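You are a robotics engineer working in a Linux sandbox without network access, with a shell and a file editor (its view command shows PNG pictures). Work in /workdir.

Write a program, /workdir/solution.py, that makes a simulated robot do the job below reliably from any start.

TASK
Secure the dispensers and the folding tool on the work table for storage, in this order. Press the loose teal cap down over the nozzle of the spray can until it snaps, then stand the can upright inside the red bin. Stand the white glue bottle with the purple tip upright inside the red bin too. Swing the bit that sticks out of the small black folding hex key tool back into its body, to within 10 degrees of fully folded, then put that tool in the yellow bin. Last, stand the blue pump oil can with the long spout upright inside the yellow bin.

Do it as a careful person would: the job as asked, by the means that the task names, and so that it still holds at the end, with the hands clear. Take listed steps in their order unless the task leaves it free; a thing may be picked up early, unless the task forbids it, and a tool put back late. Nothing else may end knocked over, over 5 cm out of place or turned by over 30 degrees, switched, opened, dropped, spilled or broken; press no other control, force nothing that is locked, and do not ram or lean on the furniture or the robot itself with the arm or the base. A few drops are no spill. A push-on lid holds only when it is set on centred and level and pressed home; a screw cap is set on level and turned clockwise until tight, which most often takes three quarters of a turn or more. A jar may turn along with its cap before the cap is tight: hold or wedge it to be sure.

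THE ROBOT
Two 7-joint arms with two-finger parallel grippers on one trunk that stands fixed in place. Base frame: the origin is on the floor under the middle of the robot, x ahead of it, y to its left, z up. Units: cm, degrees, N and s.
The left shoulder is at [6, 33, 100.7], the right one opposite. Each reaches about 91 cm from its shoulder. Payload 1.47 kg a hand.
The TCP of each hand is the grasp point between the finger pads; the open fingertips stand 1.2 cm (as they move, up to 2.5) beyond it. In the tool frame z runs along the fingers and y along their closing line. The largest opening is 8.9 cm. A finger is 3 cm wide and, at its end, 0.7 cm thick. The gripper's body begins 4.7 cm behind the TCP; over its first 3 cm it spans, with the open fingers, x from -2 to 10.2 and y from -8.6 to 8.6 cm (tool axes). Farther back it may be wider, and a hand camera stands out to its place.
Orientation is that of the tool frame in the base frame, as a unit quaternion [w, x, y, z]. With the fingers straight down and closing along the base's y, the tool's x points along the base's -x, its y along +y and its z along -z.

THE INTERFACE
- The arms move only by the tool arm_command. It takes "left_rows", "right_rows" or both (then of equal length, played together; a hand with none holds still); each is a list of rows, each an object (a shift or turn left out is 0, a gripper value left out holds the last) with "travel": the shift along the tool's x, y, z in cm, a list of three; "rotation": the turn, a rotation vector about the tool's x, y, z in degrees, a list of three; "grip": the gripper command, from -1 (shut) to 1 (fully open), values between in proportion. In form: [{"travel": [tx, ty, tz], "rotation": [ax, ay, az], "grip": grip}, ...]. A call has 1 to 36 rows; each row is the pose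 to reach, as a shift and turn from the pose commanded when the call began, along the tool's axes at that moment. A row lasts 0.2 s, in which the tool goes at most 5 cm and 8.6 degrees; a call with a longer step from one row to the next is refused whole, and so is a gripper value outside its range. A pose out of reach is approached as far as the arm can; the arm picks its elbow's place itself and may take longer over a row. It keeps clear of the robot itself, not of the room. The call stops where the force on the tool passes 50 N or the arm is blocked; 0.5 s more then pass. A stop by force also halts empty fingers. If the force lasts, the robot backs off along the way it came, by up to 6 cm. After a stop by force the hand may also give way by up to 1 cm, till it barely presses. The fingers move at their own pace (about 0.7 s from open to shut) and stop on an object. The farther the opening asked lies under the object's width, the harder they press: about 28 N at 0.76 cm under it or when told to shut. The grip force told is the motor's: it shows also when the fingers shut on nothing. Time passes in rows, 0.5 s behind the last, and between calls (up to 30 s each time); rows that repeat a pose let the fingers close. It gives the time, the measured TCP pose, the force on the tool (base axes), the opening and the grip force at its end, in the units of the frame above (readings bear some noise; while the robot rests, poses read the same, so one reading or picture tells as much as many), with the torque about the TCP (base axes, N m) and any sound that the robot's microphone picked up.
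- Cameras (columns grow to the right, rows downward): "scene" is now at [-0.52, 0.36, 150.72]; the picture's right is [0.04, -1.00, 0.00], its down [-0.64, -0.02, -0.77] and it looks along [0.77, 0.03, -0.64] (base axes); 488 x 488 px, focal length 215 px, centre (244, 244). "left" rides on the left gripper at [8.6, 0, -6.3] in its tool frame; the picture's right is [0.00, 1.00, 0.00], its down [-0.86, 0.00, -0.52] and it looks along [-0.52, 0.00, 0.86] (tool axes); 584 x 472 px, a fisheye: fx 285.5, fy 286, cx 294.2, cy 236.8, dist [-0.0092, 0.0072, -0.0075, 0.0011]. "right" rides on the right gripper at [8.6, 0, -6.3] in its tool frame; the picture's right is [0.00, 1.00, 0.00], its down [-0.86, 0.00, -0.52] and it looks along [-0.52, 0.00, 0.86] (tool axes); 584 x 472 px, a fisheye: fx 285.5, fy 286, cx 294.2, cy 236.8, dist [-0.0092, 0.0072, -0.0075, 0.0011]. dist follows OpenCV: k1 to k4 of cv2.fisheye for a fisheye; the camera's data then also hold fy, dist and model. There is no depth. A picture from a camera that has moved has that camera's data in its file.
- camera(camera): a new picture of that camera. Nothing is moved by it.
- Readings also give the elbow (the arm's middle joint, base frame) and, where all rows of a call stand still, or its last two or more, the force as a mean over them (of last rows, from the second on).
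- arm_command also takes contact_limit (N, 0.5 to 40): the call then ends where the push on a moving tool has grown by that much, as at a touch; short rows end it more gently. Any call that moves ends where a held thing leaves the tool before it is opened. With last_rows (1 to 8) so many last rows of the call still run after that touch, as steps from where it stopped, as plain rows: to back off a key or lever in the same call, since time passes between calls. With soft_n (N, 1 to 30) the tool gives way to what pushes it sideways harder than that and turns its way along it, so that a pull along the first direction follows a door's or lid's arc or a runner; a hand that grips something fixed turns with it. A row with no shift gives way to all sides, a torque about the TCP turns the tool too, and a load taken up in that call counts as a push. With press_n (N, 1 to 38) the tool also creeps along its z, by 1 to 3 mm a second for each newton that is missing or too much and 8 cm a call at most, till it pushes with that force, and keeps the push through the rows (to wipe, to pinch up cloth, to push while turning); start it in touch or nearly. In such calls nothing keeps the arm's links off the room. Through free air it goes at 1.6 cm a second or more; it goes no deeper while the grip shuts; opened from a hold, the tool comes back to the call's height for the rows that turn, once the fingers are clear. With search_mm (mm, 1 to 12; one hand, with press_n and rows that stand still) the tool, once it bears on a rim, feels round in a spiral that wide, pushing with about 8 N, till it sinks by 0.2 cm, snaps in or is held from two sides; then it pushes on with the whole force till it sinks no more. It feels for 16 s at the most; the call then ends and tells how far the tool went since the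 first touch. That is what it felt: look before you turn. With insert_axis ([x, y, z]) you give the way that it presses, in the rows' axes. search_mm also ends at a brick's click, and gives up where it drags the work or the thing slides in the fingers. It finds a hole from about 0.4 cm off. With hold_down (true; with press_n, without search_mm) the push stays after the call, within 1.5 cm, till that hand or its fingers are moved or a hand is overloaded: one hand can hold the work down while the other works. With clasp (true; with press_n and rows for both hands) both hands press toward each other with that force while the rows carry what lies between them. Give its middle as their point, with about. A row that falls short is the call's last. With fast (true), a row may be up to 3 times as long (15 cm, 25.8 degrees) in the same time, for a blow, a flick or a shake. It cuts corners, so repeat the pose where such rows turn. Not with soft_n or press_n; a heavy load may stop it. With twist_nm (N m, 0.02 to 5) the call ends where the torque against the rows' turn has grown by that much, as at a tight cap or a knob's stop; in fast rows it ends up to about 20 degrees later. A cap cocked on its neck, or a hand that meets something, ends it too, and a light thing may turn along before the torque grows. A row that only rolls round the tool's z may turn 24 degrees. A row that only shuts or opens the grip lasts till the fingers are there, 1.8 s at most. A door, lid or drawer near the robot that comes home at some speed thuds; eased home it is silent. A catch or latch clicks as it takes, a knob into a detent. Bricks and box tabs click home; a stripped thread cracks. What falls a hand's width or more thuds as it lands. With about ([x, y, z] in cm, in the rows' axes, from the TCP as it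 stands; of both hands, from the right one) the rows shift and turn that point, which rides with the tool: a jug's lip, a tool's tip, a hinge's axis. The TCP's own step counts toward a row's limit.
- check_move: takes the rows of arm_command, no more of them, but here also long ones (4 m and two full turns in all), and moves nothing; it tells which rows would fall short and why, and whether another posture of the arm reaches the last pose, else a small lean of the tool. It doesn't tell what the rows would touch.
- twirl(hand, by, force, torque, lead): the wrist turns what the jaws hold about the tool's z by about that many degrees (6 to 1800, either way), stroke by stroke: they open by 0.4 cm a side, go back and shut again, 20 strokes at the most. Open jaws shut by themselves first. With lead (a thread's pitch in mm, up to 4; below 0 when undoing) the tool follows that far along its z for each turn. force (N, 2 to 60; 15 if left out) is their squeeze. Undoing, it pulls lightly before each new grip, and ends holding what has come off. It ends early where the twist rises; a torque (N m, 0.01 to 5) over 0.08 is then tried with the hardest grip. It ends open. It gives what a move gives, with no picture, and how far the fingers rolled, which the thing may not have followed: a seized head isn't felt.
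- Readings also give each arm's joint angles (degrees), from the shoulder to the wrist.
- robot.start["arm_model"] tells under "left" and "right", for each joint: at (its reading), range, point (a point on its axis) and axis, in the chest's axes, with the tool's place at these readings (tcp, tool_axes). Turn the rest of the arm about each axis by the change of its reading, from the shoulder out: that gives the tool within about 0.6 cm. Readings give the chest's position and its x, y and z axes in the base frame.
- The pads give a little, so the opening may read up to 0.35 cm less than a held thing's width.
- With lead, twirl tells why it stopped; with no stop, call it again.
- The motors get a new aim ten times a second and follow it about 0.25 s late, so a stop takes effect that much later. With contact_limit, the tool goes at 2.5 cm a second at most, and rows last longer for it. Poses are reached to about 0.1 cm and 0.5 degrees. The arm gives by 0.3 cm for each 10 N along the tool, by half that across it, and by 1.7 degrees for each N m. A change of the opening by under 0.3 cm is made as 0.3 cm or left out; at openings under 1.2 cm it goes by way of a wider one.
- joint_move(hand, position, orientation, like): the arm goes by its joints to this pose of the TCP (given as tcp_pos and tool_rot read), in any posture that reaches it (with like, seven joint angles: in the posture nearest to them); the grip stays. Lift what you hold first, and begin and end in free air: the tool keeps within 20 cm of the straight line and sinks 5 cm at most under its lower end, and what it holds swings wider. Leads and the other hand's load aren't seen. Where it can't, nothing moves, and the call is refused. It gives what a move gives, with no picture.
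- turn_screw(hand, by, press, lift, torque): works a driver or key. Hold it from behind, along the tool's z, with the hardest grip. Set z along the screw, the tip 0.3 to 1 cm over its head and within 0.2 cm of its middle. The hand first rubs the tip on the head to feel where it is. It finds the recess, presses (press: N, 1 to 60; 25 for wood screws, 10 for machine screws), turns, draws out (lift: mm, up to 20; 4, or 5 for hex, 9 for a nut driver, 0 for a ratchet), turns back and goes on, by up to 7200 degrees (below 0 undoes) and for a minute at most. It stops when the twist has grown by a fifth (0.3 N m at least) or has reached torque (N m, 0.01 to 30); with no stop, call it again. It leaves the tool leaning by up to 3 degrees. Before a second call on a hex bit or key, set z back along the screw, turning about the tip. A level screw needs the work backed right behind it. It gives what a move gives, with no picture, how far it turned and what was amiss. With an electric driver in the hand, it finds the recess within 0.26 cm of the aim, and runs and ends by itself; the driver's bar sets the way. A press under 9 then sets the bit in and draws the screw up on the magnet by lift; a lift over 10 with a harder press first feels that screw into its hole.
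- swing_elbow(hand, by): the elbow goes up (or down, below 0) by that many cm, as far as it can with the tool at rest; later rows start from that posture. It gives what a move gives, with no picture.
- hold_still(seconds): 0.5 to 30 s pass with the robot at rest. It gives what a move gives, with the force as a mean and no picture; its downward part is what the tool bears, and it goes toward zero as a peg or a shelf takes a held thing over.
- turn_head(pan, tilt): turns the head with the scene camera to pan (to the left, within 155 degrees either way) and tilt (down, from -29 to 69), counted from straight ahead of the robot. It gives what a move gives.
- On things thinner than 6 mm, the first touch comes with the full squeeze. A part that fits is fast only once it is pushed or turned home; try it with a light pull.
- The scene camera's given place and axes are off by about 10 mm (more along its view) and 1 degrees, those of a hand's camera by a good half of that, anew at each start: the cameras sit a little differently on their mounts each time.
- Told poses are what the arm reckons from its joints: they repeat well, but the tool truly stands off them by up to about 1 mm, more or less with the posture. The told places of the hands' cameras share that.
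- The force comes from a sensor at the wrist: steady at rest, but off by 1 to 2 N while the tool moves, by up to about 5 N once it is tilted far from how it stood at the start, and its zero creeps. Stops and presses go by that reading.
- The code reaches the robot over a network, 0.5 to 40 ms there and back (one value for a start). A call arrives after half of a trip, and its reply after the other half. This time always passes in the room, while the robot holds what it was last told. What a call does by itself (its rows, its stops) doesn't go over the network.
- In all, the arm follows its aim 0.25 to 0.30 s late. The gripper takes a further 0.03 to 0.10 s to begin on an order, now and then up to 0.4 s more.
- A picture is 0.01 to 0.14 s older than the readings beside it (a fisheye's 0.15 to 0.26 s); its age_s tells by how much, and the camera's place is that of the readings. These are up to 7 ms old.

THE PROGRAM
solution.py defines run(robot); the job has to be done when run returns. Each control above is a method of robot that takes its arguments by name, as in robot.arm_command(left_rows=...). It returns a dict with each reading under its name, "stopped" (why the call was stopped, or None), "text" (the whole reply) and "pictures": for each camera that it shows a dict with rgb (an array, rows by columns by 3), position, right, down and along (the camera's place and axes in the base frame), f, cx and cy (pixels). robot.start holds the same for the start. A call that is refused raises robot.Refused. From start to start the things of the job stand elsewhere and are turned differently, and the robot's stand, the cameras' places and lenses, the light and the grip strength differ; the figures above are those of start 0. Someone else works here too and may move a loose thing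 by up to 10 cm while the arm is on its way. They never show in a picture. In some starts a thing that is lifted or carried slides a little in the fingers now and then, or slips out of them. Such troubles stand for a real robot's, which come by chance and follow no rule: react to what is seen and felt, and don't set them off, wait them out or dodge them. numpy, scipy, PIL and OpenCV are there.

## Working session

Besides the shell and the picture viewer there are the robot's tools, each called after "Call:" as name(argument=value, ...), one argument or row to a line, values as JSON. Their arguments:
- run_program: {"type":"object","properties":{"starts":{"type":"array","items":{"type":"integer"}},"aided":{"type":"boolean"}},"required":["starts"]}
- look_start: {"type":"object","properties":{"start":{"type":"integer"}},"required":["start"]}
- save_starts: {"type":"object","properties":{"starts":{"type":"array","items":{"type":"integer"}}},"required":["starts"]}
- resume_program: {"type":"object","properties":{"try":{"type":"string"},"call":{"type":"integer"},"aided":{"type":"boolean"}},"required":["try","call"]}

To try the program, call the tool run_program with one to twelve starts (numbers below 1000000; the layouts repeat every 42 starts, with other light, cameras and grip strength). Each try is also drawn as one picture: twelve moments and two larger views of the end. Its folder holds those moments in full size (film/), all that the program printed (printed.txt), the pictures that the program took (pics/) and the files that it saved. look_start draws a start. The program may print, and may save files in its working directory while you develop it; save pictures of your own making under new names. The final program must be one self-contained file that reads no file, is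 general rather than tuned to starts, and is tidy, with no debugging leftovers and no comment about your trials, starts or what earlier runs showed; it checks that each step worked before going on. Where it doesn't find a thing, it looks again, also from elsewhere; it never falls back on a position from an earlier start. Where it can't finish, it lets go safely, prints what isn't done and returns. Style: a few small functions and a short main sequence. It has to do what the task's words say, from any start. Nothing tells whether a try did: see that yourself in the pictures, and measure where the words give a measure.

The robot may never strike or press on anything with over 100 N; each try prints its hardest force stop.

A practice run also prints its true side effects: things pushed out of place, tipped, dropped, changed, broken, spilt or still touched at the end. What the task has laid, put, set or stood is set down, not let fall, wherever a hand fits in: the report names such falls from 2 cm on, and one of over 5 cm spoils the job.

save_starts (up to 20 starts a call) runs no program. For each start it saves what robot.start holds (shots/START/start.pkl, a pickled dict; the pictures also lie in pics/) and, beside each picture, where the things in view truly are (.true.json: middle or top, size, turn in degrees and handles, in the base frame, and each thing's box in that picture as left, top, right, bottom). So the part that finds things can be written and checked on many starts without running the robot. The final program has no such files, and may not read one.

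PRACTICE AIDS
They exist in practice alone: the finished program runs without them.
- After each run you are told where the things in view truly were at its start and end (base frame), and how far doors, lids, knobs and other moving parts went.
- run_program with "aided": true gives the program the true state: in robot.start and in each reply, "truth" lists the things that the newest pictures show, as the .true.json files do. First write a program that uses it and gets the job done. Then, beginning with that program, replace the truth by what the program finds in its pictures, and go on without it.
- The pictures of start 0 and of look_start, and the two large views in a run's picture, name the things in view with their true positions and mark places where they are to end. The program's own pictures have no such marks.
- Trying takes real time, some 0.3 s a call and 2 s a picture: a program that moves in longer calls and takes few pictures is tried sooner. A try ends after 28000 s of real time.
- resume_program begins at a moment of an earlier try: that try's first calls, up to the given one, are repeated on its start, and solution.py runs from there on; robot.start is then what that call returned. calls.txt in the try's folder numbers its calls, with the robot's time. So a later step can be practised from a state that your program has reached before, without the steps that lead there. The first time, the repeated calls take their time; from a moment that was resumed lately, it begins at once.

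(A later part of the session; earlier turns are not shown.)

```bash
cd /workdir; cat src/f_plan.py src/g_bench.py
```

```text
# ---------------------------------------------------------------- planning

# The room a thing takes, as upright rounded boxes: x, y, half length, half width, radius, top.
WALLS = [(0, 7.4, 11.5, .4, 0, 12.6), (0, -7.4, 11.5, .4, 0, 12.6), (-11.2, 0, .8, 7.4, 0, 12.6),
         (11.5, 0, .4, 7.4, 0, 6.8), (11.5, 6.6, .4, 1, 0, 12.6), (11.5, -6.6, .4, 1, 0, 12.6)]
SOLIDS = {
    'cap': [(0, 0, 0, 0, 3.3, 4.6)],
    'can': [(0, 0, 0, 0, 3.35, 16.2)],
    'capped can': [(0, 0, 0, 0, 3.35, 17.6)],
    'glue': [(0, 0, 0, 0, 3.4, 12.5), (0, 0, 0, 0, 1.5, 17.5)],
    'tool': [(0, 0, 4.1, 2.1, 0, 2.3), (6, 0, 2, 0, .4, 1.5)],
    'oil can': [(0, 0, 0, 0, 3.9, 9), (3, 0, 3, 0, .8, 13.2), (-6, 0, 6, 0, .6, 18.7)],
    'red bin': WALLS + [(-8.3, 0, 0, 4, 1.7, 1.5)],
    'yellow bin': WALLS,
}
# The points of a carried thing that may meet something.
BULK = {
    'cap': lathe((3.3, 0), (3.3, 4.6)),
    'can': lathe((3.35, 0), (2, 0), (3.35, 13), (1, 16.2)),
    'capped can': lathe((3.35, 0), (2, 0), (3.35, 17.6)),
    'glue': np.vstack([lathe((2.2, 0), (2.2, 10), (.2, 17.5)) + [x, 0, 0] for x in (-1.2, 1.2)]),
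    'tool': np.mgrid[-4.1:4.1:9j, -2.05:2.05:5j, 0:2.2:2j].reshape(3, -1).T,
    'oil can': np.vstack([lathe((3.9, 0), (2.5, 0), (3.9, 7)), SPOUT - [0, 0, .4],
                          block((.2, .7, 2.4), (.2, .7, 12)) + [6.5, 0, 0]]),
}
HOVER = 6.5     # a hand comes down straight from so far above a grasp
OVER_BIN = 15.5     # and from so far above a place in a bin
BACK = shift(z=-5)  # it comes to a fallen thing from so far back along its fingers
LOW = 2.8       # a load is carried so far above whatever is under it
CLEAR = 27      # so far above the table a hand is over everything

Grasp = namedtuple('Grasp', 'pose width cost')


def grasp_at(x, lowest, heading, tilt, width, cost=0.0):
    """A grasp whose fingertips come down to the height lowest."""
    drop = finger_reach(width) * np.cos(np.radians(tilt)) + 1.5 * np.sin(np.radians(tilt))
    return Grasp(shift(x, 0, lowest + drop) @ pointing(heading, tilt), width, cost + tilt / 200)


GRASPS = {
    'cap': [grasp_at(0, .7, 0, tilt, 6.2) for tilt in (0, 15, 30, 45)],
    'can': [grasp_at(0, 10.3, 0, tilt, 6.6) for tilt in (0, 20)],
    'capped can': [grasp_at(0, lowest, 0, tilt, 6.6)
                   for lowest, tilt in ((11.6, 0), (11.9, 15), (12.3, 30), (12.6, 40))],
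    'glue': [grasp_at(-1.2, 7.9, 0, 30, 4.2), grasp_at(-.6, 7.5, 0, 45, 4.2), grasp_at(0, 11.2, 0, 0, 3.2, .5),
             grasp_at(-.6, 10.6, 0, 15, 3.4, .4), grasp_at(-.6, 9.9, 0, 30, 3.7, .3)]
    + [grasp_at(0, 12.9, heading, tilt, 3, 1.5) for heading in (0, 60, 120) for tilt in (10, 40)],
    'tool': [grasp_at(x, .4, heading, tilt, 4.1)
             for x, heading in ((.7, 0), (-.7, 180)) for tilt in (0, 10, 20, 30)],
    'oil can': [grasp_at(-1.6, lowest, 0, tilt, .9) for lowest, tilt in ((13, 0), (13, 15), (13.7, 30))]
    + [grasp_at(-1.6, lowest, 180, tilt, .9) for lowest, tilt in ((13, 0), (12.7, 15), (12.4, 30), (12.2, 45))]
    + [grasp_at(.5, 9.55, 180, tilt, 3.9, 1.2) for tilt in (35, 50)],
}
# Where a fallen thing is gripped to stand it up: frames on its axis, with its width there.
NECKS = {'cap': [(shift(z=2.3), 6.2)],
         'capped can': [(shift(z=13), 6.6), (shift(z=15), 6.4), (shift(z=10), 6.6)],
         'glue': [(shift(z=13.9), 3), (shift(z=14.7), 3), (shift(z=8.5), 6.6)],
         'oil can': [(shift(*SPOUT[0]) @ turn(y=-30), .9), (shift(*SPOUT[1]) @ turn(y=-45), .9)]}
PRESSES = [Grasp(shift(z=17.7) @ pointing(0, tilt) @ shift(min(tilt, 1.5), 0, -finger_reach(0)), 0, tilt / 100)
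           for tilt in (0, 15, 30, 45)]


def options(pairs):
    """A stack of poses and their costs."""
    poses, costs = zip(*pairs)
    return np.array(poses), np.array(costs, float)


def stances(name, pose):
    """Poses as which a thing may be taken: it is round, or it rights itself between the pads."""
    if name in ROUND:
        return options((pose @ turn(z=yaw), 0) for yaw in range(0, 360, 10))
    return options((pose @ turn(z=side + yaw), abs(yaw) / 15)
                   for side in ((0, 180) if name == 'glue' else (0,)) for yaw in range(-24, 25, 8))


def slots(name, pose):
    """Poses for a thing on or in its target; they leave room for the thing that follows."""
    if name == 'cap':
        return stances(name, pose @ shift(z=CAP_SEAT))
    floor = pose @ shift(z=BIN_FLOOR)
    if name == 'tool':
        return options((floor @ shift(x, y, 4.1 * np.sin(np.radians(abs(dip)))) @ turn(z=yaw) @ turn(y=dip),
                        abs(dip) / 40 - abs(x) / 15)
                       for x in (-4, 4.5, 5.5) for y in (-1.8, -.9, 0, .9, 1.8)
                       for yaw in range(0, 360, 15) for dip in (-10, 0, 10))
    if name == 'oil can':
        pairs = [(shift(x, y) @ turn(z=yaw)) for x in (-5.5, -4.5, -3.5, 3.5, 4.5, 5.5, 6.3)
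                 for y in (-1.5, 0, 1.5) for yaw in range(0, 360, 12)]
        return options((floor @ spot, max(0, *abs(place(spot, SPOUT)[-1, :2]) - [11, 6.8]) / 5) for spot in pairs)
    xs = (6.2, 6.8) if name == 'capped can' else (-2.4, -1.7)
    return options((floor @ shift(x, y) @ turn(z=yaw), abs(y) / 20)
                   for x in xs for y in (-2, 0, 2) for yaw in range(0, 360, 15))


def room(points, things, wall):
    """For each row of points, how far it stays from the things and the wall (3 cm at most)."""
    gaps = np.minimum(points[..., 1] - wall, 3)
    for name, pose in things.items():
        near = (points[..., 2] < pose[2, 3] + 22) & (abs(points[..., 0] - pose[0, 3]) < 17) \
            & (abs(points[..., 1] - pose[1, 3]) < 17)
        x, y, z = place(np.linalg.inv(pose), points[near]).T
        for at_x, at_y, length, width, radius, top in SOLIDS[name]:
            aside = np.hypot(np.maximum(abs(x - at_x) - length, 0), np.maximum(abs(y - at_y) - width, 0))
            gaps[near] = np.minimum(gaps[near], np.maximum(aside - radius, abs(z - top / 2) - top / 2))
    return gaps.min(-1)


def merits_of(arm, poses, skin, things, wall, rises):
    """How well a hand fits at each pose and is at ease so far above it; -inf where it is not."""
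    margin, merits = np.full(len(poses), 20.), np.full(len(poses), -np.inf)
    for rise in rises:
        margin[margin > 0] = np.minimum(margin[margin > 0], arm.solve(shift(z=rise) @ poses[margin > 0])[1])
        if not (margin > 0).any():
            return merits
    points = place(poses[margin > 0], skin).astype(np.float32)
    gaps = room(points, things, wall)
    beyond = np.maximum(points[..., 0].max(1) - poses[margin > 0, 0, 3] - 6, 0)
    merits[margin > 0] = np.where(gaps > .35, 2 * np.sqrt(np.clip(gaps, 0, 2)) - beyond / 25, -np.inf)
    return merits + margin / 25


def rate(arm, choices, grasp, skin, things, wall, hover=HOVER):
    """The poses in which a hand can hold a thing at these choices, and their merits."""
    poses = choices[0] @ grasp.pose
    merits = merits_of(arm, poses, skin, things, wall, (hover, 0)) - choices[1] - grasp.cost
    return poses[merits > -np.inf], merits[merits > -np.inf]


def best_move(starts, goals):
    """The merit and the two poses of the best move from rated starts to rated goals, or None."""
    a, b = starts[0][:, None], goals[0][None]
    merits = starts[1][:, None] + goals[1] - angle(a, b) / 120 - apart(a, b) / 60
    if merits.size:
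        i, j = np.unravel_index(np.argmax(merits), merits.shape)
        return merits[i, j], starts[0][i], goals[0][j]


def leaning(pose):
    """An upright frame at a pose whose x points to where the pose's z leans."""
    return shift(*pose[:3, 3]) @ turn(z=np.degrees(np.arctan2(pose[1, 2], pose[0, 2])))


def neck_grasps(name, pose, neck, width):
    """Grasps of a fallen thing, each as it is taken and as it is held in the end, and their costs.

    While the thing rests half up, fingers that close on a level line may turn back round its neck.
    """
    frame, skin = leaning(pose @ neck) @ turn(y=lean_of(pose @ neck)), hand_points(width + 2)
    kinds = [(roll, 0) for roll in range(-90, 91, 30)] + [(0, lean_of(pose) / 2)]
    hands, costs = options(
        ([frame @ turn(z=roll) @ pointing(0, tilt) @ turn(z=flip) @ shift(z=past - finger_reach(width))
          for tilt in (first, first - lag)], abs(roll) / 90 + lag / 45 - 2 * past)
        for (roll, lag), first, flip, past in itertools.product(kinds, range(0, 91, 15), (0, 180), (1.2, .5)))
    fine = room(place(hands, skin[skin[:, 2] < -1]), {name: pose}, -200).min(1) > .1
    return np.linalg.inv(pose) @ hands[fine], costs[fine]


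def rightings(name, pose, floor):
    """Ways on which a fallen thing comes upright with its foot just over the floor, and their costs."""
    frame = leaning(pose)
    for slide, side, yaw, rest in itertools.product((-2, 0, 3, 7), (-2, 0, 2), range(-90, 91, 30), (0, 9)):
        goal = frame @ shift(slide, side) @ turn(z=yaw) @ turn(y=rest - lean_of(pose)) @ np.linalg.inv(frame) @ pose
        way = spread(np.array([pose, goal]), 7)[[0, 1, 2, 3, 3, 4, 5, 6]]
        way[1:, 2, 3] += floor + .5 - place(way[1:], BULK[name])[..., 2].min(1)
        yield way, np.hypot(slide, side) / 15 + abs(yaw) / 150 + rest / 12


def skin_of(name, grasp, opening):
    """The points of a hand and of the thing that it carries."""
    return np.vstack([hand_points(opening), place(np.linalg.inv(grasp.pose), BULK[name])])


def column(arm, pose, top):
    """Poses from a pose up to the height top, drawn in or out as far as the arm needs."""
    heights = np.linspace(0, top - pose[2, 3], 2 + int(abs(top - pose[2, 3]) / 4))[1:]
    bearing = np.radians(arm.azimuth(pose))
    pulls = sorted(np.arange(-15, 26), key=abs)
    poses = np.array([[shift(-pull * np.cos(bearing), -pull * np.sin(bearing), height) @ pose
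                       for pull in pulls] for height in heights])
    margins = arm.solve(poses.reshape(-1, 4, 4))[1].reshape(len(heights), -1)
    needed = np.minimum(np.minimum(heights - HOVER, 6)[:, None], margins.max(1, keepdims=True))
    return [row[np.argmax(fine)] for row, fine in zip(poses, margins >= needed)]


def arc(arm, a, b):
    """Poses from a to b that turn about the upright the way round that the wrist allows."""
    def heading(pose):
        return (yaw_of(pose @ turn(z=90)) + 90 - arm.azimuth(pose) + 180) % 360 - 180 + arm.azimuth(pose)

    swing = heading(b) - heading(a)
    unturned = spread(np.array([a, spun(b, -swing)]), 50)
    return np.array([spun(pose, yaw) for pose, yaw in zip(unturned, np.linspace(0, swing, 50))])


def spun(pose, yaw):
    """A pose turned about the upright through its own origin."""
    return shift(*pose[:3, 3]) @ turn(z=yaw) @ shift(*-pose[:3, 3]) @ pose


def shortfall(poses, skin, skyline):
    """How much higher each pose would have to be for its skin to stay over a skyline."""
    points = place(poses, skin)
    cells = np.clip((points[..., :2] - GRID[0, 0]).round().astype(int), 0, np.subtract(skyline.shape, 1))
    return (skyline[cells[..., 0], cells[..., 1]] - points[..., 2]).max(1)


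def low_way(poses, skin, skyline):
    """Rows along the poses that keep as low as the skyline lets them and come down straight at the end."""
    way, heights = poses.copy(), poses[:, 2, 3] + shortfall(poses, skin, skyline)
    way[:, 2, 3] = 0
    marks = mileage(way)
    heights[[0, -1]] = np.maximum(heights, poses[:, 2, 3])[[0, -1]]
    way[:, 2, 3] = (heights - 2 * np.maximum(abs(marks[:, None] - marks) - 1, 0)).max(1)
    return np.concatenate([path([poses[0], *way]), way[-1:], path([way[-1], poses[-1]])])


# ---------------------------------------------------------------- the work table

# Poses of the left hand for an overview, from the table's front edge: position, heading and
# tilt. The right hand mirrors them.
OVERVIEW = [((6, 12, 35), -45, 15), ((10, 14, 34), -30, 50), ((14, 28, 34), 45, 10),
            ((8, 44, 35), 35, 42), ((0, 33, 40), 0, 25)]
GRID = np.dstack(np.mgrid[10:110., -90:80.])
SEEN = .55      # the share of its outline that must show for a thing to count as found
SEEN_AGAIN = .35    # and the share that will do where it was expected
FALLEN = 11     # a thing that leans by more does not stand


class Bench:
    """The two hands and what is known of the table before them."""

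    def __init__(self, robot):
        self.hands = Hand(robot, 'left'), Hand(robot, 'right')
        self.things = {}
        self.height = self.area = self.wall = self.free = self.clutter = None

    def other(self, hand):
        return self.hands[hand is self.hands[0]]

    def heard(self, sound):
        return any(sound in hand.heard for hand in self.hands)

    def park(self, hand):
        pose = shift(36, 42 * hand.arm.sign, 112) @ pointing(15 * hand.arm.sign, 5)
        if apart(hand.pose, pose) > 2:
            hand.swing(pose)

    def views_from(self, hand, poses):
        self.park(self.other(hand))
        views = []
        for pose in poses:
            hand.swing(pose)
            views.append(hand.look())
        return views

    def overview(self, hand):
        front, sign = np.clip(self.area[0], 33, 50), hand.arm.sign
        return self.views_from(hand, [shift(front + x, sign * y, self.height + z) @ pointing(sign * heading, tilt)
                                      for (x, y, z), heading, tilt in OVERVIEW])

    def survey(self):
        """Calibrate the cameras, measure the table and get a first idea of where things are."""
        for hand in self.hands:
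            hand.glide(shift(z=max(0, 112 - hand.pose[2, 3])) @ hand.pose)
        first = self.views_from(self.hands[0], [shift(40, y, 112) @ pointing(0, 35) for y in (10, 22, 34)])
        self.measure_top(first, calibrate(first)[1])
        views, points = [], []
        for hand in self.hands:
            own = self.overview(hand)
            hand.mount, seen = calibrate(own)
            views, points = views + own, points + [seen]
        bare = self.measure_top(views, np.vstack(points))
        for name in ('red bin', 'yellow bin', 'oil can', 'glue', 'cap', 'can', 'tool'):
            self.things[name] = recognise(name, views, self.height, self.area, self.taken(name))[0]
        self.free, self.clutter = self.free_spots(bare), self.measure_clutter(views)

    def measure_top(self, views, points):
        """Find the table's height, its edges and the wall on its right; gives where it is bare."""
        self.height = table_height(points)
        x, y = GRID.transpose(2, 0, 1)
        bare = share(views, 'wood', np.dstack([x, y, 0 * x + self.height])) > .35
        top = cv2.morphologyEx(bare.astype(np.uint8), cv2.MORPH_OPEN, np.ones((7, 7), np.uint8))
        _, labels, sizes, _ = cv2.connectedComponentsWithStats(top)
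        top = labels == 1 + np.argmax(sizes[1:, cv2.CC_STAT_AREA])
        front = np.percentile([line[on].min() for line, on in zip(x.T, top.T) if on.any()], 15)
        right = np.percentile([line[on].min() for line, on in zip(y, top) if on.any()], 20)
        self.area, self.wall = (front, front + 55, right, 70), right - 7
        return bare

    def free_spots(self, bare):
        """Places on the table with no clutter near them."""
        for pose in self.taken(None):
            bare |= np.linalg.norm(GRID - pose[:2, 3], axis=2) < 5
        free = cv2.erode(bare.astype(np.uint8), cv2.getStructuringElement(cv2.MORPH_ELLIPSE, (13, 13)))
        return GRID[::3, ::3][free[::3, ::3] > 0]

    def measure_clutter(self, views):
        """How high other things stand among the job's: as high as no view sees the table through them."""
        x, y = GRID.transpose(2, 0, 1)
        feet, span = np.dstack([x, y, 0 * x + self.height]), [pose[1, 3] for pose in self.things.values()]
        hidden = [share(views, 'wood', feet + [0, 0, z]) < .2 for z in range(1, 30)]
        known = binary_fill_holes(room(feet[:, :, None], self.things, -200) < 3)
        among = (x > self.area[0] + 3) & (y > min(span)) & (y < max(span)) & ~known
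        tops = cv2.medianBlur(np.uint8(np.cumprod(hidden, 0).sum(0) * among), 3)
        return cv2.dilate(tops, np.ones((5, 5), np.uint8))

    def skyline(self, name):
        """For each cell of GRID, the height that a thing has to stay over while it is carried."""
        points = np.moveaxis(np.mgrid[10:110., -90:80., 0:22.], 0, -1) + [0, 0, self.height]
        blocked = room(points[..., None, :], self.without(name), -200) < 1.8
        return self.height + LOW + np.maximum((blocked * np.arange(-1, 21)).max(2), self.clutter)

    def taken(self, name):
        """The poses of the small things other than this one."""
        return [pose for other, pose in self.things.items() if other != name and 'bin' not in other]

    def without(self, *names):
        return {name: pose for name, pose in self.things.items() if name not in names}

    def spot(self, name, views, radius, least=SEEN):
        """A thing's pose if the views show it on the table within a radius of where it was, else None."""
        was, front = upright(name, self.things[name]), self.area[0] - 3
        was[2, 3] = self.floor(name)
        x, y = max(was[0, 3], front), was[1, 3]
        area = max(x - radius, front), x + radius, y - radius, y + radius
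        pose, quality = recognise(name, views, was[2, 3], area, [] if 'bin' in name else self.taken(name), was)
        if name in NECKS and len(views) > 1 and quality < .8:
            fallen, better = recognise_fallen(name, views, self.height, area)
            if better > max(quality + .04, least - .1) and lean_of(fallen) > FALLEN:
                return fallen
        stayed = apart(pose, self.things[name]) < 1.8 and 'bin' not in name
        return pose if quality > (SEEN_AGAIN if stayed else least) else None

    def note(self, name, pose):
        """Take down a thing's new pose; what is in a bin goes along with it."""
        motion = pose @ np.linalg.inv(self.things[name])
        if 'bin' in name and angle(pose, self.things[name]) < 90:
            for other in [other for other in self.things if self.inside(other, name)]:
                self.things[other] = upright(other, motion @ self.things[other])
        self.things[name] = pose

    def inside(self, name, container):
        x, y, _ = (np.linalg.inv(self.things[container]) @ self.things[name])[:3, 3]
        return name != container and abs(x) < 10 and abs(y) < 6

    def stowed(self, name):
        return self.inside(name, 'red bin') or self.inside(name, 'yellow bin')

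    def floor(self, name):
        return self.height + BIN_FLOOR * self.stowed(name)

    def views_over(self, name, aside):
        """Two views down on a thing, taken so far to either side of it."""
        middle = place(self.things[name], [(0, 0, 8 * (name in NECKS))])[0]
        hand, chosen = self.hands[int(middle[1] < -2)], []
        over = shift(*middle[:2], self.height + CLEAR) @ turn(z=hand.arm.azimuth(shift(*middle)))
        for side in (aside, -aside):
            poses = np.array([over @ shift(-aside - back, side) @ pointing(0, tilt)
                              for back in (-3, 3, 9, -10, 16) for tilt in (28, 15, 42, 0)])
            poses[:, 1, 3] = np.maximum(poses[:, 1, 3], self.wall + 11)
            chosen.append(poses[np.argmax(np.minimum(hand.arm.solve(poses)[1], 8))])
        return self.views_from(hand, chosen)

    def look_at(self, name):
        """Find a thing near where it was, from more sides unless it plainly stands; gives the views."""
        views = []
        for aside in 6.5, 11:
            views += self.views_over(name, aside)
            if (pose := self.spot(name, views, 2.3 * aside)) is not None:
                self.note(name, pose)
                if lean_of(pose) < FALLEN or len(views) > 2:
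                    return views

    def locate(self, name):
        """Find a thing anew, if need be anywhere on the table; gives the views of it."""
        if views := self.look_at(name):
            return views
        pose = self.spot(name, sum(map(self.overview, self.hands), []), 70, SEEN - .15)
        if pose is not None:
            self.note(name, pose)
            if views := self.look_at(name):
                return views
        raise Trouble(f'the {name} cannot be found')


def upright(name, pose):
    return shift(*pose[:3, 3]) @ turn(z=0 if name in ROUND else yaw_of(pose))
```

```bash
cd /workdir; cat src/h_job.py; cat dev/log.py; cat dev/drop.py; cat dev/build.sh
```

```text
# ---------------------------------------------------------------- picking and placing

class Lost(Trouble):
    """A thing is not where it should be, on the table or in the fingers."""


def spare_spots(bench, name):
    """Poses on the free table, away from its edge and where either hand can take a thing over."""
    costs = np.hypot(*(bench.free - [bench.area[0] + 16, 10]).T / [[8], [15]])
    feet = np.array([[[x, y, bench.height + 1]] for x, y in bench.free])
    best = np.argsort(costs + 9 * (room(feet, bench.without(name), bench.wall) < 3))[:40]
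    return options((shift(*bench.free[k], bench.height) @ turn(z=yaw), costs[k])
                   for k in best for yaw in range(0, 360, 30))


def hover_of(name):
    return HOVER if name == 'cap' else OVER_BIN


def goals(bench, name, hand, grasp, home):
    """Rated poses of a hand that puts a thing at its home or on a spare spot."""
    choices = slots(name, bench.things[TARGETS[name]]) if home else spare_spots(bench, name)
    around = bench.without(name, 'can') if home and name == 'cap' else bench.without(name)
    return rate(hand.arm, choices, grasp, skin_of(name, grasp, grasp.width + 1), around, bench.wall,
                hover_of(name))


def best_goal(bench, hand, home):
    """The pose in which a hand had best put its load down, or None."""
    move = best_move(options([(hand.pose, 0)]), goals(bench, hand.load[0], hand, hand.load[1], home))
    return move and move[2]


def plan(bench, name, home):
    """The hand, the grasp and the hand's pose with which a thing can be taken to a goal, or None."""
    plans = []
    for hand, grasp in itertools.product(bench.hands, GRASPS[name]):
        starts = rate(hand.arm, stances(name, bench.things[name]), grasp, hand_points(grasp.width + 2),
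                      bench.without(name), bench.wall)
        if len(starts[0]) and (move := best_move(starts, goals(bench, name, hand, grasp, home))):
            plans.append((move[0], hand, grasp, move[1]))
    return max(plans, key=lambda found: found[0])[1:] if plans else None


def withdraw(bench, hand, pose, rise=HOVER):
    """Take a hand straight up from a pose and on to where it is over everything."""
    hover = shift(z=rise) @ pose
    hand.glide(hover, *column(hand.arm, hover, max(bench.height + CLEAR, hover[2, 3])), step=3)


def come_over(bench, hand, name, pose, opening):
    """Bring an empty hand from above to hover over a pose, and see that the thing is still there."""
    hover = shift(z=HOVER) @ pose
    way = column(hand.arm, hover, bench.height + CLEAR)[::-1]
    bench.park(bench.other(hand))
    hand.swing(way[0])
    hand.grip(opening)
    stopped = hand.glide(*way, hover, step=2.5)
    was = bench.things[name]
    now = was if lean_of(was) > FALLEN else bench.spot(name, [hand.look()], 12)
    if stopped or now is None or apart(was, now) > 1.8 or angle(was, now) > 12:
        withdraw(bench, hand, pose)
        raise Lost(f'the {name} is not where it was seen')


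def height_of(bench, hand):
    """How high over the table a hand holds its load."""
    return place(hand.pose @ np.linalg.inv(hand.load[1].pose), BULK[hand.load[0]])[:, 2].min() - bench.height


def let_go(bench, hand, rise=HOVER, backward=False):
    """Open the fingers, draw them back along themselves if asked to, and go up."""
    name, grasp = hand.load
    bench.things[name] = upright(name, hand.pose @ np.linalg.inv(grasp.pose))
    bench.things[name][2, 3] = bench.floor(name)
    hand.grip(max(hand.opening, grasp.width) + 1)
    hand.load = None
    if backward:
        hand.glide(hand.pose @ BACK, step=1.5)
    withdraw(bench, hand, hand.pose, rise)


def check_hold(bench, hand, stopped=None):
    """Make sure that the load is in the fingers; where it has slid, put it down if the table is near."""
    name, grasp = hand.load
    if stopped or abs(hand.opening - grasp.width) > .6:
        hand.rest()
        hand.sag = 3
        if hand.opening < .5 or height_of(bench, hand) < 5:
            if hand.opening >= .5:
                hand.glide(shift(z=-height_of(bench, hand)) @ hand.pose, step=.3, contact_limit=3)
            let_go(bench, hand)
            raise Lost(f'the {name} is not in the fingers')


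def grab(bench, name, hand, grasp, *way):
    """Come down round a thing along a way and shut the fingers."""
    come_over(bench, hand, name, way[0], grasp.width + 2)
    if hand.glide(*way, step=1, contact_limit=5):
        withdraw(bench, hand, way[0])
        raise Lost(f'something is in the way to the {name}')
    hand.grip(0)
    hand.load, hand.sag = (name, grasp), 0


def pick(bench, name, hand, grasp, pose):
    """Grip a thing and see that it comes along."""
    grab(bench, name, hand, grasp, pose)
    check_hold(bench, hand)
    check_hold(bench, hand, hand.glide(shift(z=LOW) @ pose, step=1))


def plan_righting(bench, name):
    """The hand, the grasp and the hand's way with which a fallen thing is best stood up."""
    def worst(hand, poses, width):
        """For each row of poses, the merit of its worst."""
        flat, skin = poses.reshape(-1, 4, 4), hand_points(width + 1.5)
        merits = merits_of(hand.arm, flat, skin, around, bench.wall, (0,)) - flat[:, 2, 2]
        merits[place(flat, skin[::3])[..., 2].min(1) < bench.height + .2] = -np.inf
        return merits.reshape(poses.shape[:2]).min(1)

    pose, around, starts, plans = bench.things[name], bench.without(name), [], []
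    ways, costs = options(rightings(name, pose, bench.floor(name)))
    gaps = room(place(ways[:, 2:], BULK[name]), around, bench.wall)
    costs += 2 * np.maximum(1.5 - gaps, 0).mean(1) + np.maximum(bench.area[0] + 9 - ways[:, -1, 0, 3], 0) / 3
    ways, costs = (x[np.argsort(costs + 9 * (gaps[:, -1] < .3))[:50]] for x in (ways, costs))
    for hand, (rank, (neck, width)) in itertools.product(bench.hands, enumerate(NECKS[name])):
        grasps, extra = neck_grasps(name, pose, neck, width)
        first = pose @ grasps[:, 0]
        merits = worst(hand, np.stack([first, first @ BACK, shift(z=HOVER) @ first @ BACK], 1), width)
        starts += [(merit, hand, grasp, width) for merit, grasp in zip(merits - extra - rank / 2, grasps)]
    for merit, hand, grasp, width in sorted(starts, key=lambda found: -found[0])[:50]:
        poses = ways @ grasp.repeat(4, 0)
        merits = merit + worst(hand, np.concatenate([poses, poses[:, -1:] @ BACK], 1), width) - costs
        plans.append((merits.max(), hand, Grasp(grasp[1], width, 0), poses[np.argmax(merits)]))
    merit, *best = max(plans, key=lambda found: found[0])
    if merit == -np.inf:
        raise Trouble(f'no hand can stand the {name} up')
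    return best


def stand_up(bench, name):
    """Take a fallen thing by its neck, turn it upright where it is and let go once it rests."""
    hand, grasp, way = plan_righting(bench, name)
    grab(bench, name, hand, grasp, way[0] @ BACK, way[0])
    if hand.opening > .5 and not hand.glide(*way[1:], step=2, contact_limit=20):
        hand.rest()
        hand.glide(shift(z=-4) @ hand.pose, step=.3, contact_limit=3)
    let_go(bench, hand, backward=True)


def way_to(bench, hand, goal):
    """The rows to a goal that keep the load lowest and farthest from the table's edge."""
    def risk(rows):
        feet = (rows @ np.linalg.inv(grasp.pose))[:, :3, 3] - [bench.area[0], 0, bench.height]
        fall = np.clip((feet[:, 2] - 3) / 8, .15, 1) * np.clip(3 - feet[:, 0] / 7, 1, 3) + 3 * (feet[:, 0] < 3)
        return fall.sum() + 10 * np.clip(1 - hand.arm.solve(rows)[1] / 4, 0, 3).sum()

    name, grasp = hand.load
    skin, skyline = skin_of(name, grasp, grasp.width), bench.skyline(name) + hand.sag
    direct, swell = arc(hand.arm, hand.pose, goal), np.minimum(3 - abs(np.linspace(-3, 3, 50)), 1)
    return min((low_way(np.array([shift(bulge * part) for part in swell]) @ direct, skin, skyline)
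                for bulge in range(-8, 25, 4)), key=risk)


def carry(bench, hand, goal):
    for _ in range(3):
        target = shift(z=hand.sag) @ goal
        stopped = apart(hand.pose, target) > .5 and hand.follow(way_to(bench, hand, target))
        check_hold(bench, hand, stopped)
        if not stopped:
            return
    raise Trouble(f'the arm is stopped while it carries the {hand.load[0]}')


def set_down(bench, hand, pose, rise, slack):
    """Bring the load to a pose and let go once it rests; gives False if it does not, or too high."""
    carry(bench, hand, shift(z=LOW) @ pose)
    touched = hand.glide(shift(z=-1.5) @ pose, step=.3, contact_limit=3)
    check_hold(bench, hand)
    if touched and hand.pose[2, 3] - pose[2, 3] < slack + hand.sag:
        let_go(bench, hand, rise)
        return True
    hand.glide(shift(z=rise) @ pose, step=2)
    return False


def put_aside(bench, hand):
    """Put the load on a spare spot."""
    for _ in range(4):
        goal = best_goal(bench, hand, False)
        if goal is None:
            break
        if set_down(bench, hand, goal, HOVER, slack=3):
            return
        bench.free = bench.free[np.linalg.norm(bench.free - goal[:2, 3], axis=1) > 8]
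    raise Trouble(f'there is no place to put the {hand.load[0]} down')


def target_stays(bench, hand, hover):
    """Look past the load at its target, if need be also from over it, and take down its place."""
    name, grasp = hand.load
    target, views = TARGETS[name], []
    back = shift(*-10 * np.cross(hover[:3, 1], [0, 0, -1]) + [0, 0, 5]) @ hover
    for pose in hand.pose, hover, back:
        carry(bench, hand, pose)
        views.append(hand.look(place(np.linalg.inv(grasp.pose), BULK[name])))
        now = bench.spot(target, views, 13)
        if now is not None and apart(bench.things[target], now) < .9:
            return True
    if now is not None:
        bench.note(target, now)
    return False


def put_home(bench, hand):
    """Take the load to its target, following that if it has been moved; gives whether it worked."""
    name = hand.load[0]
    rise = hover_of(name)
    for _ in range(3):
        goal = best_goal(bench, hand, True)
        if goal is not None and target_stays(bench, hand, shift(z=rise) @ goal):
            return set_down(bench, hand, goal, rise, slack=1.2 if name == 'cap' else 3)
    return False


def make_room(bench, name):
    """Move the nearest small thing that is not stowed yet out of the way."""
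    loose = [other for other in bench.without(name) if other in GRASPS and not bench.stowed(other)]
    for other in sorted(loose, key=lambda other: apart(bench.things[other], bench.things[name]))[:2]:
        bench.locate(other)
        bench.free = bench.free[np.linalg.norm(bench.free - bench.things[name][:2, 3], axis=1) > 14]
        if found := plan(bench, other, False):
            pick(bench, other, *found)
            return put_aside(bench, found[0])
    raise Trouble(f'no hand can get at the {name}')


def move(bench, name, on_the_way=None):
    """Take a thing to its home, or do what has to come before that; gives whether it is home."""
    with contextlib.suppress(Lost):
        lean = lean_of(bench.things[name])
        direct = lean < 25 and plan(bench, name, True)
        found = direct or lean < 25 and plan(bench, name, False)
        if not found:
            return stand_up(bench, name) if lean > FALLEN else make_room(bench, name)
        hand = found[0]
        pick(bench, name, *found)
        if direct and (on_the_way is None or on_the_way(bench, hand)) and put_home(bench, hand):
            return True
        put_aside(bench, hand)
    return False


# ---------------------------------------------------------------- the steps of the job

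def come_to_cap(bench, grasps, yaws, opening):
    """Hover over the cap on the can; gives the hand and the pose to go down to."""
    choices = options((bench.things['capped can'] @ turn(z=yaw), 0) for yaw in yaws)
    plans = [(merit, pose, hand) for hand, grasp in itertools.product(bench.hands, grasps)
             for pose, merit in zip(*rate(hand.arm, choices, grasp, hand_points(opening),
                                          bench.without('capped can'), bench.wall))]
    if not plans:
        raise Trouble('no hand can get at the cap')
    _, pose, hand = max(plans, key=lambda found: found[0])
    come_over(bench, hand, 'capped can', pose, opening)
    return hand, pose


def press_cap(bench):
    """Press on the cap with shut fingers, and harder if no snap has been heard."""
    hand, pose = come_to_cap(bench, PRESSES, range(0, 360, 15), 0)
    hand.glide(shift(z=2) @ pose)
    hand.glide(shift(z=-3) @ pose, step=.15, contact_limit=18)
    if not bench.heard('snap'):
        hand.glide(shift(z=-3) @ pose, step=.15, contact_limit=20)
    withdraw(bench, hand, pose)


def centre_cap(bench, heading):
    """Line the cap up with the can by closing the fingers lightly on both."""
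    yaws = [heading + side + yaw for side in (0, 180) for yaw in range(-30, 31, 15)]
    hand, pose = come_to_cap(bench, GRASPS['capped can'], yaws, 8.8)
    if not hand.glide(pose, step=1, contact_limit=5):
        hand.grip(6)
        hand.grip(8.8)
    withdraw(bench, hand, pose)


def set_cap_on(bench):
    """Bring the cap to the can until it is seen on it."""
    for _ in range(8):
        views = bench.locate('can')
        if share(views, 'teal', place(bench.things['can'], [lathe((2, 15), (2, 17))])).mean() > .6:
            del bench.things['cap']
            bench.things['capped can'] = bench.things.pop('can')
            return
        bench.locate('cap')
        move(bench, 'cap')
    raise Trouble('the cap could not be set on the can')


def cap_can(bench):
    set_cap_on(bench)
    for attempt in range(5):
        with contextlib.suppress(Lost):
            if attempt:
                bench.locate('capped can')
                centre_cap(bench, 90 * attempt + 45)
            press_cap(bench)
            if bench.heard('snap'):
                return
    raise Trouble('the cap does not snap')


def fingertip(ahead, up, rise):
    """The pushing hand in the tool's frame, its tips at this place from the hinge."""
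    return shift(*HINGE) @ shift(ahead, 0, up) @ turn(y=rise - 90) @ turn(z=180) @ shift(z=-finger_reach(0))


# The fingertips come over the bit, push it down and round, and end under the body.
SWEEP = np.array([fingertip(*tip) for tip in (
    (14, .4, 25), (8, 3.4, 25), (3.2, 3.4, 25), (3.2, 0, 25), (2.9, -1.3, 27), (2.3, -2.3, 30), (1.2, -3, 35),
    (0, -3.2, 40), (-1.8, -3.1, 50), (-3.6, -2.7, 60))])
FOLDED = 1.95   # how far the fingertips rise from there to a bit that is all the way in
BIT_SEEN = .17
RETURN = np.array([fingertip(-3.6, -7.7, 60), fingertip(10, -10, 40), SWEEP[0]])


def folding_pose(bench, holder):
    """Where over the table both hands are at ease with the tool."""
    sign, grasp, front = holder.arm.sign, holder.load[1], bench.area[0]
    poses = np.array([shift(front + x, 12, bench.height + z) @ pointing(sign * heading, tilt) @ turn(z=roll)
                      for x in (0, 8, 16) for z in (30, 36, 42) for heading in range(-130, -9, 20)
                      for tilt in range(30, 91, 15) for roll in range(0, 360, 30)])
    margins = holder.arm.solve(poses)[1]
    frames, margins = poses[margins > 0] @ np.linalg.inv(grasp.pose), [margins[margins > 0]]
    for pose in (grasp.pose, *SWEEP[[0, 2, -1]], *RETURN[:2]):
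        lowest = place(frames @ pose, hand_parts(0).reshape(-1, 3))[..., 2].min(1)
        margins += [2 * (lowest - bench.height - 17)]
        margins += [] if pose is grasp.pose else [bench.other(holder).arm.solve(frames @ pose)[1]]
    merits = 3 * np.minimum(np.min(margins, 0), 12) + frames[:, 0, 3] - frames[:, 2, 3]
    return frames[np.argmax(merits)]


def sweep(pusher, frame):
    """Swing the bit round and press it and its neighbours in; gives whether it went in all the way."""
    if pusher.glide(*frame @ SWEEP[1:], step=.7, contact_limit=8):
        reached = np.argmin([apart(pusher.pose, pose) for pose in frame @ SWEEP])
        pusher.glide(*frame @ SWEEP[max(reached - 1, 0)::-1], step=1)
        return False
    depths = []
    for side in (0, -.45, .45):
        below = frame @ shift(y=side) @ SWEEP[-1]
        pusher.glide(below)
        pusher.glide(frame @ shift(y=side, z=3) @ SWEEP[-1], step=.2, contact_limit=4)
        depths.append(apart(below, pusher.pose))
        pusher.glide(below, step=1)
    pusher.depths = depths
    pusher.glide(*frame @ RETURN)
    return abs(depths[0] - FOLDED) < .45


def fold(bench, holder):
    """Fold the bit in with the other hand's shut fingertips; gives whether it is felt to be in."""
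    pusher, frame = bench.other(holder), folding_pose(bench, holder)
    lifted = column(holder.arm, holder.pose, bench.height + CLEAR)
    check_hold(bench, holder, holder.glide(*lifted))
    check_hold(bench, holder, holder.swing(frame @ holder.load[1].pose))
    pusher.grip(0)
    pusher.swing(frame @ SWEEP[0])
    folded = sweep(pusher, frame)
    bench.park(pusher)
    holder.rest()
    check_hold(bench, holder)
    check_hold(bench, holder, holder.swing(lifted[-1]))
    return folded


def stow(bench, name, on_the_way=None):
    """Set a thing down in its bin, and again until it is seen there as it should be."""
    for _ in range(10):
        bench.locate(TARGETS[name])
        bench.locate(name)
        if move(bench, name, on_the_way):
            views = bench.locate(name)
            bit_out = name == 'tool' and bit_sign(views, bench.things[name]) > BIT_SEEN
            if bench.inside(name, TARGETS[name]) and lean_of(bench.things[name]) < FALLEN and not bit_out:
                return
    raise Trouble(f'the {name} could not be put in the {TARGETS[name]}')


def clear_hands(bench):
    """Set down whatever is still held, and take the hands away."""
    for hand in bench.hands:
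        with contextlib.suppress(Trouble, hand.robot.Refused):
            if hand.load:
                put_aside(bench, hand)
            bench.park(hand)


def run(robot):
    bench = Bench(robot)
    steps = [('finding the things', Bench.survey),
             ('capping the spray can', cap_can),
             ('standing the can in the red bin', lambda bench: stow(bench, 'capped can')),
             ('standing the glue in the red bin', lambda bench: stow(bench, 'glue')),
             ('folding the tool and putting it in the yellow bin', lambda bench: stow(bench, 'tool', fold)),
             ('standing the oil can in the yellow bin', lambda bench: stow(bench, 'oil can'))]
    for done, (_, step) in enumerate(steps):
        try:
            step(bench)
        except (Trouble, robot.Refused) as trouble:
            print(f'Stopped: {trouble}. Not done:', '; '.join(what for what, _ in steps[done:]))
            break
    clear_hands(bench)
# development logging, wrapped round the program's functions
import pickle,time,traceback
np.set_printoptions(precision=2,suppress=True,linewidth=150)
LOG=open('log.txt','w'); TRUTH={}; KEYS={}; REC=[]; NOW=[0]; CALLS=[0]
def lg(*a):
    print(f'[{CALLS[0]} {NOW[0]:.0f}s]',*a,file=LOG,flush=True)
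def tname(t):
    n=t['name']
    if n=='parts bin': return 'yellow bin' if t['centre'][1]>20 else 'red bin'
    return {'lid':'cap','contact cleaner can':'can','glue bottle':'glue','oil can':'oil can','folding hex key tool':'tool'}.get(n)
def tpose(n):
    t=TRUTH.get('can' if n=='capped can' else n)
    if not t: return None
    P=shift(*t['centre'][:2],t['foot_top_z'][0])@turn(z=t['yaw'])
    return P@{'oil can':shift(2.9),'tool':turn(z=90),'red bin':turn(z=-90),'yellow bin':turn(z=-90)}.get(n,np.eye(4))
class Spy:
    def __init__(s,r): s.r=r; s.start=r.start; s.Refused=r.Refused; s.note(r.start,'start')
    def note(s,o,k):
        NOW[0]=o.get('time_s',NOW[0])
        for t in o.get('truth') or []:
            if t['name'].startswith('fold-out'): TRUTH['bit']=t
            if 'now' in t and 'key' in t['name']: KEYS[t['name']]=t['now']
            if 'centre' in t and 'size' in t and tname(t): TRUTH[tname(t)]=t
        st=o.get('stopped'); hd=o['text'].partition('heard:')[2].strip()
        if st and 'changed by as much' not in st or hd: lg('  !!',k,st and st[:60],hd.split('\n')[0])
        for w in ('short','out of reach'):
            if w in o['text']: lg('  !! text',[l for l in o['text'].split('\n') if w in l][0][:200]); break
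    def __getattr__(s,k):
        def f(**kw):
            try: o=getattr(s.r,k)(**kw)
            except s.r.Refused as e: CALLS[0]+=1; lg('  !! refused',k,str(e)[:300]); raise
            CALLS[0]+=1; s.note(o,k); return o
        return f
_View=View.__init__
def _vi(s,picture,mount,opening,load=None):
    _View(s,picture,mount,opening,load); s.args=(picture,np.array(mount),opening,load); s.call=CALLS[0]
View.__init__=_vi
_rem=View.remount
def _rm(s,m): _rem(s,m); s.mount=np.array(m)
View.remount=_rm
_rec=recognise
def recognise(name,views,height,area,taken,expected=None):
    p,q=_rec(name,views,height,area,taken,expected); T=tpose(name); e=''
    if T is not None: e=f"err {(p-T)[:2,3]}"+('' if name in ROUND else f" {(yaw_of(p)-yaw_of(T)+180)%360-180:.1f}")+f" ttilt {TRUTH['can' if name=='capped can' else name]['tilt']}"
    f='' if name in ROUND else f"face {facing(name,p,views):.2f}/{facing(name,p@turn(z=180),views):.2f} yaw {yaw_of(p):.0f} tilt {np.degrees(np.arccos(min(1,p[2,2]))):.0f}"
    lg(f'  see {name} n{len(views)} q {q:.2f} {p[:3,3]}',f,'' if expected is None else f'moved {apart(p,expected):.1f}',e)
    REC.append(dict(name=name,calls=[v.call for v in views],height=height,area=area,taken=taken,expected=expected,true=T,truth=dict(TRUTH),pose=p,q=q))
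    for v in views: VIEWS[v.call]=(v.args[0],v.mount,*v.args[2:])
    return p,q
VIEWS={}
def wrap(name,fmt=None):
    f=globals()[name]
    def g(*a,**k):
        t=time.process_time()
        try: r=f(*a,**k)
        except Exception as e:
            lg(name,'raised',repr(e)); raise
        lg(name,fmt(r,*a) if fmt else '',f'({time.process_time()-t:.0f}s)'); return r
    globals()[name]=g
def hs(h): return f"{h.side[0]} {h.pose[:3,3]} w {h.opening} F {h.force} q {np.round(h.reply[h.side+'_joint angles']).astype(int)}"
def gi(n,g): return [k for k,x in enumerate(GRASPS[n]) if x.pose is g.pose]
wrap('plan',lambda r,b,n,home:f"{n} home={home} "+(f"{r[0].side} grasp {gi(n,r[1])} gap {room(place(r[2],hand_points(r[1].width+2))[None],b.without(n),b.wall)[0]:.1f}" if r else 'NONE'))
wrap('pick',lambda r,b,n,h,*a:hs(h)); wrap('carry',lambda r,b,h,*a:hs(h)); wrap('set_down',lambda r,b,h,*a:f'{r} {hs(h)}')
wrap('press_cap',lambda r,b:str(b.heard('snap'))); wrap('fold',lambda r,b,*a:f"{r} bit {TRUTH.get('bit',{}).get('now')} keys {list(KEYS.values())} depth {np.array(sum((getattr(h,'depths',[]) for h in b.hands),[]))}"); wrap('make_room'); wrap('put_home',lambda r,*a:str(r)); wrap('put_aside')
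_ch=check_hold
def check_hold(b,h,*k):
    n,g=h.load; T=tpose(n)
    lg('  hold',n,h.side[0],'w',h.opening,'F',h.force,'z',round(h.pose[2,3]-g.pose[2,3]-b.height,2))
    return _ch(b,h,*k)
_wt=way_to
def way_to(b,h,goal):
    rows=_wt(b,h,goal); f=(rows@np.linalg.inv(h.load[1].pose))[:,:3,3]-[b.area[0],0,b.height]
    lg(f"  way {h.load[0]} rows {len(rows)} high {(f[:,2]>6).sum()} top {f[:,2].max():.0f} x {f[0,0]:.0f}/{f[:,0].max():.0f}/{f[-1,0]:.0f} m {h.arm.solve(rows)[1].min():.0f}"); return rows
_lg=let_go
def let_go(b,h,*a,**k):
    lg('  let_go',h.load[0],'w',h.opening,'z',round(height_of(b,h),2),'at',h.pose[:2,3]); return _lg(b,h,*a,**k)
_sv=Bench.survey
def _s(b):
    _sv(b); lg('height',round(b.height,2),'area',np.array(b.area),'free',len(b.free),[h.mount for h in b.hands])
Bench.survey=_s
_run=run
def run(robot):
    t=time.time()
    try: _run(Spy(robot))
    except Exception: traceback.print_exc(file=LOG); LOG.flush(); raise
    finally:
        lg('real',round(time.time()-t)); pickle.dump((REC,VIEWS),open('rec.pkl','wb'))
_rf=recognise_fallen
MID={'glue':(0,0,8.75),'oil can':(-2.9,0,9.3),'capped can':(0,0,8.1),'cap':(0,0,2.3),'tool':(0,0,1.1)}
def recognise_fallen(name,views,*a):
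    p,q=_rf(name,views,*a); t=TRUTH.get('can' if name=='capped can' else name)
    lg(f'  see fallen {name} n{len(views)} q {q:.2f} lean {lean_of(p):.0f}',t and f"ttilt {t['tilt']} err {place(p,[MID[name]])[0]-t['centre']}"); return p,q
wrap('plan_righting',lambda r,b,n:f"{n} {r[0].side} w {r[1].width} tilts {(180-lean_of(r[2][[0,3,4,-1]])).round()} slope {np.degrees(np.arcsin(r[2][0,2,1])):.0f} m {r[0].arm.solve(r[2])[1].min():.0f}")
wrap('grab',lambda r,b,n,h,*a:hs(h)); wrap('stand_up')
_rf2=recognise_fallen
def recognise_fallen(name,views,height,area):
    REC.append(dict(name=name,fallen=True,calls=[v.call for v in views],height=height,area=area,truth=dict(TRUTH),t=TRUTH.get('can' if name=='capped can' else name),true=None))
    for v in views: VIEWS[v.call]=(v.args[0],v.mount,*v.args[2:])
    return _rf2(name,views,height,area)

# experiment: topple things, then stand them up
def _truth(b,name):
    t=TRUTH.get('can' if name=='capped can' else name)
    return t and f"tilt {t['tilt']} c {t['centre']}"
def _topple(b,name,rng):
    b.locate(name); at_bin=rng.random()<.45 and name!='cap'
    direct=at_bin and plan(b,name,True); found=direct or plan(b,name,False)
    if not found: print(name,'no plan'); return
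    h,g=found[:2]; pick(b,name,*found); goal=best_goal(b,h,bool(direct))
    if direct:
        rows=way_to(b,h,shift(z=LOW)@goal); z=(rows@np.linalg.inv(g.pose))[:,2,3]-b.height; hi=np.flatnonzero(z>7)
        k=rng.choice(hi) if len(hi) else len(rows)//2
        h.follow(rows[:k+1]); let_go(b,h); return 'bin'
    carry(b,h,shift(z=LOW)@goal); T=h.pose@np.linalg.inv(g.pose); P=None
    for _ in range(60):
        a=rng.uniform(-180,180); F=shift(*T[:3,3])@turn(z=a); t={'cap':62,'tool':66}.get(name,38)
        if name=='cap':  F=shift(*T[:3,3])@turn(z=yaw_of(h.pose)+rng.choice([0,180]))
        Q=F@turn(y=t)@np.linalg.inv(F)@h.pose; Q[2,3]+=b.height+1.5-min(place(Q@np.linalg.inv(g.pose),BULK[name])[:,2].min(),place(Q,hand_points(g.width+2))[:,2].min())
        tip=place(F,[(19 if name not in('cap','tool') else 6,0,3)])[0]
        if tip[0]>b.area[0]+3 and h.arm.solve(Q[None])[1][0]>5 and room(place(Q[None],hand_points(6)),b.without(name),b.wall)[0]>1 and room(place(F[None],np.linspace((0,0,3),(17,0,3),9)),b.without(name),b.wall)[0]>1: P=Q; break
    if P is not None: h.glide(P,step=2)
    h.grip(min(8.89,g.width+3)); h.robot.hold_still(seconds=1); let_go(b,h,backward=True); return 'table'
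def _recover(b,name):
    for k in range(4):
        if name!='cap': b.locate('red bin')
        V=b.locate(name); b.hands[0].rest(); lean=lean_of(b.things[name])
        print(f'   {name} seen lean {lean:.0f} n{len(V)}','BIN' if b.stowed(name) else '',_truth(b,name),f'call {CALLS[0]}')
        t=TRUTH.get('can' if name=='capped can' else name)
        REC.append(dict(name=name,drop=True,calls=[v.call for v in V],height=b.height,front=b.area[0],truth=dict(TRUTH),t=t,true=None,things=dict(b.things)))
        if lean<FALLEN: return k
        with contextlib.suppress(Lost): stand_up(b,name)
    raise Trouble('still down')
def _run(robot):
    b=Bench(robot); b.survey(); rng=np.random.default_rng(int(abs(b.things['glue'][1,3])*1000))
    for name in NAMES:
        try:
            if name=='capped can': cap_can(b)
            print(name,_topple(b,name,rng)); _recover(b,name)
        except Trouble as e:
            print(name,'trouble',e); clear_hands(b)
            if name in('cap','capped can'): return
NAMES=('glue','oil can','capped can')
#!/bin/bash
# build.sh dev|final
cd /workdir; cat src/*.py > solution.py
[ "$1" = dev ] && { echo; echo; cat dev/log.py; } >> solution.py
python -m pyflakes solution.py 2>/dev/null; python -m py_compile solution.py && wc -l solution.py
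```

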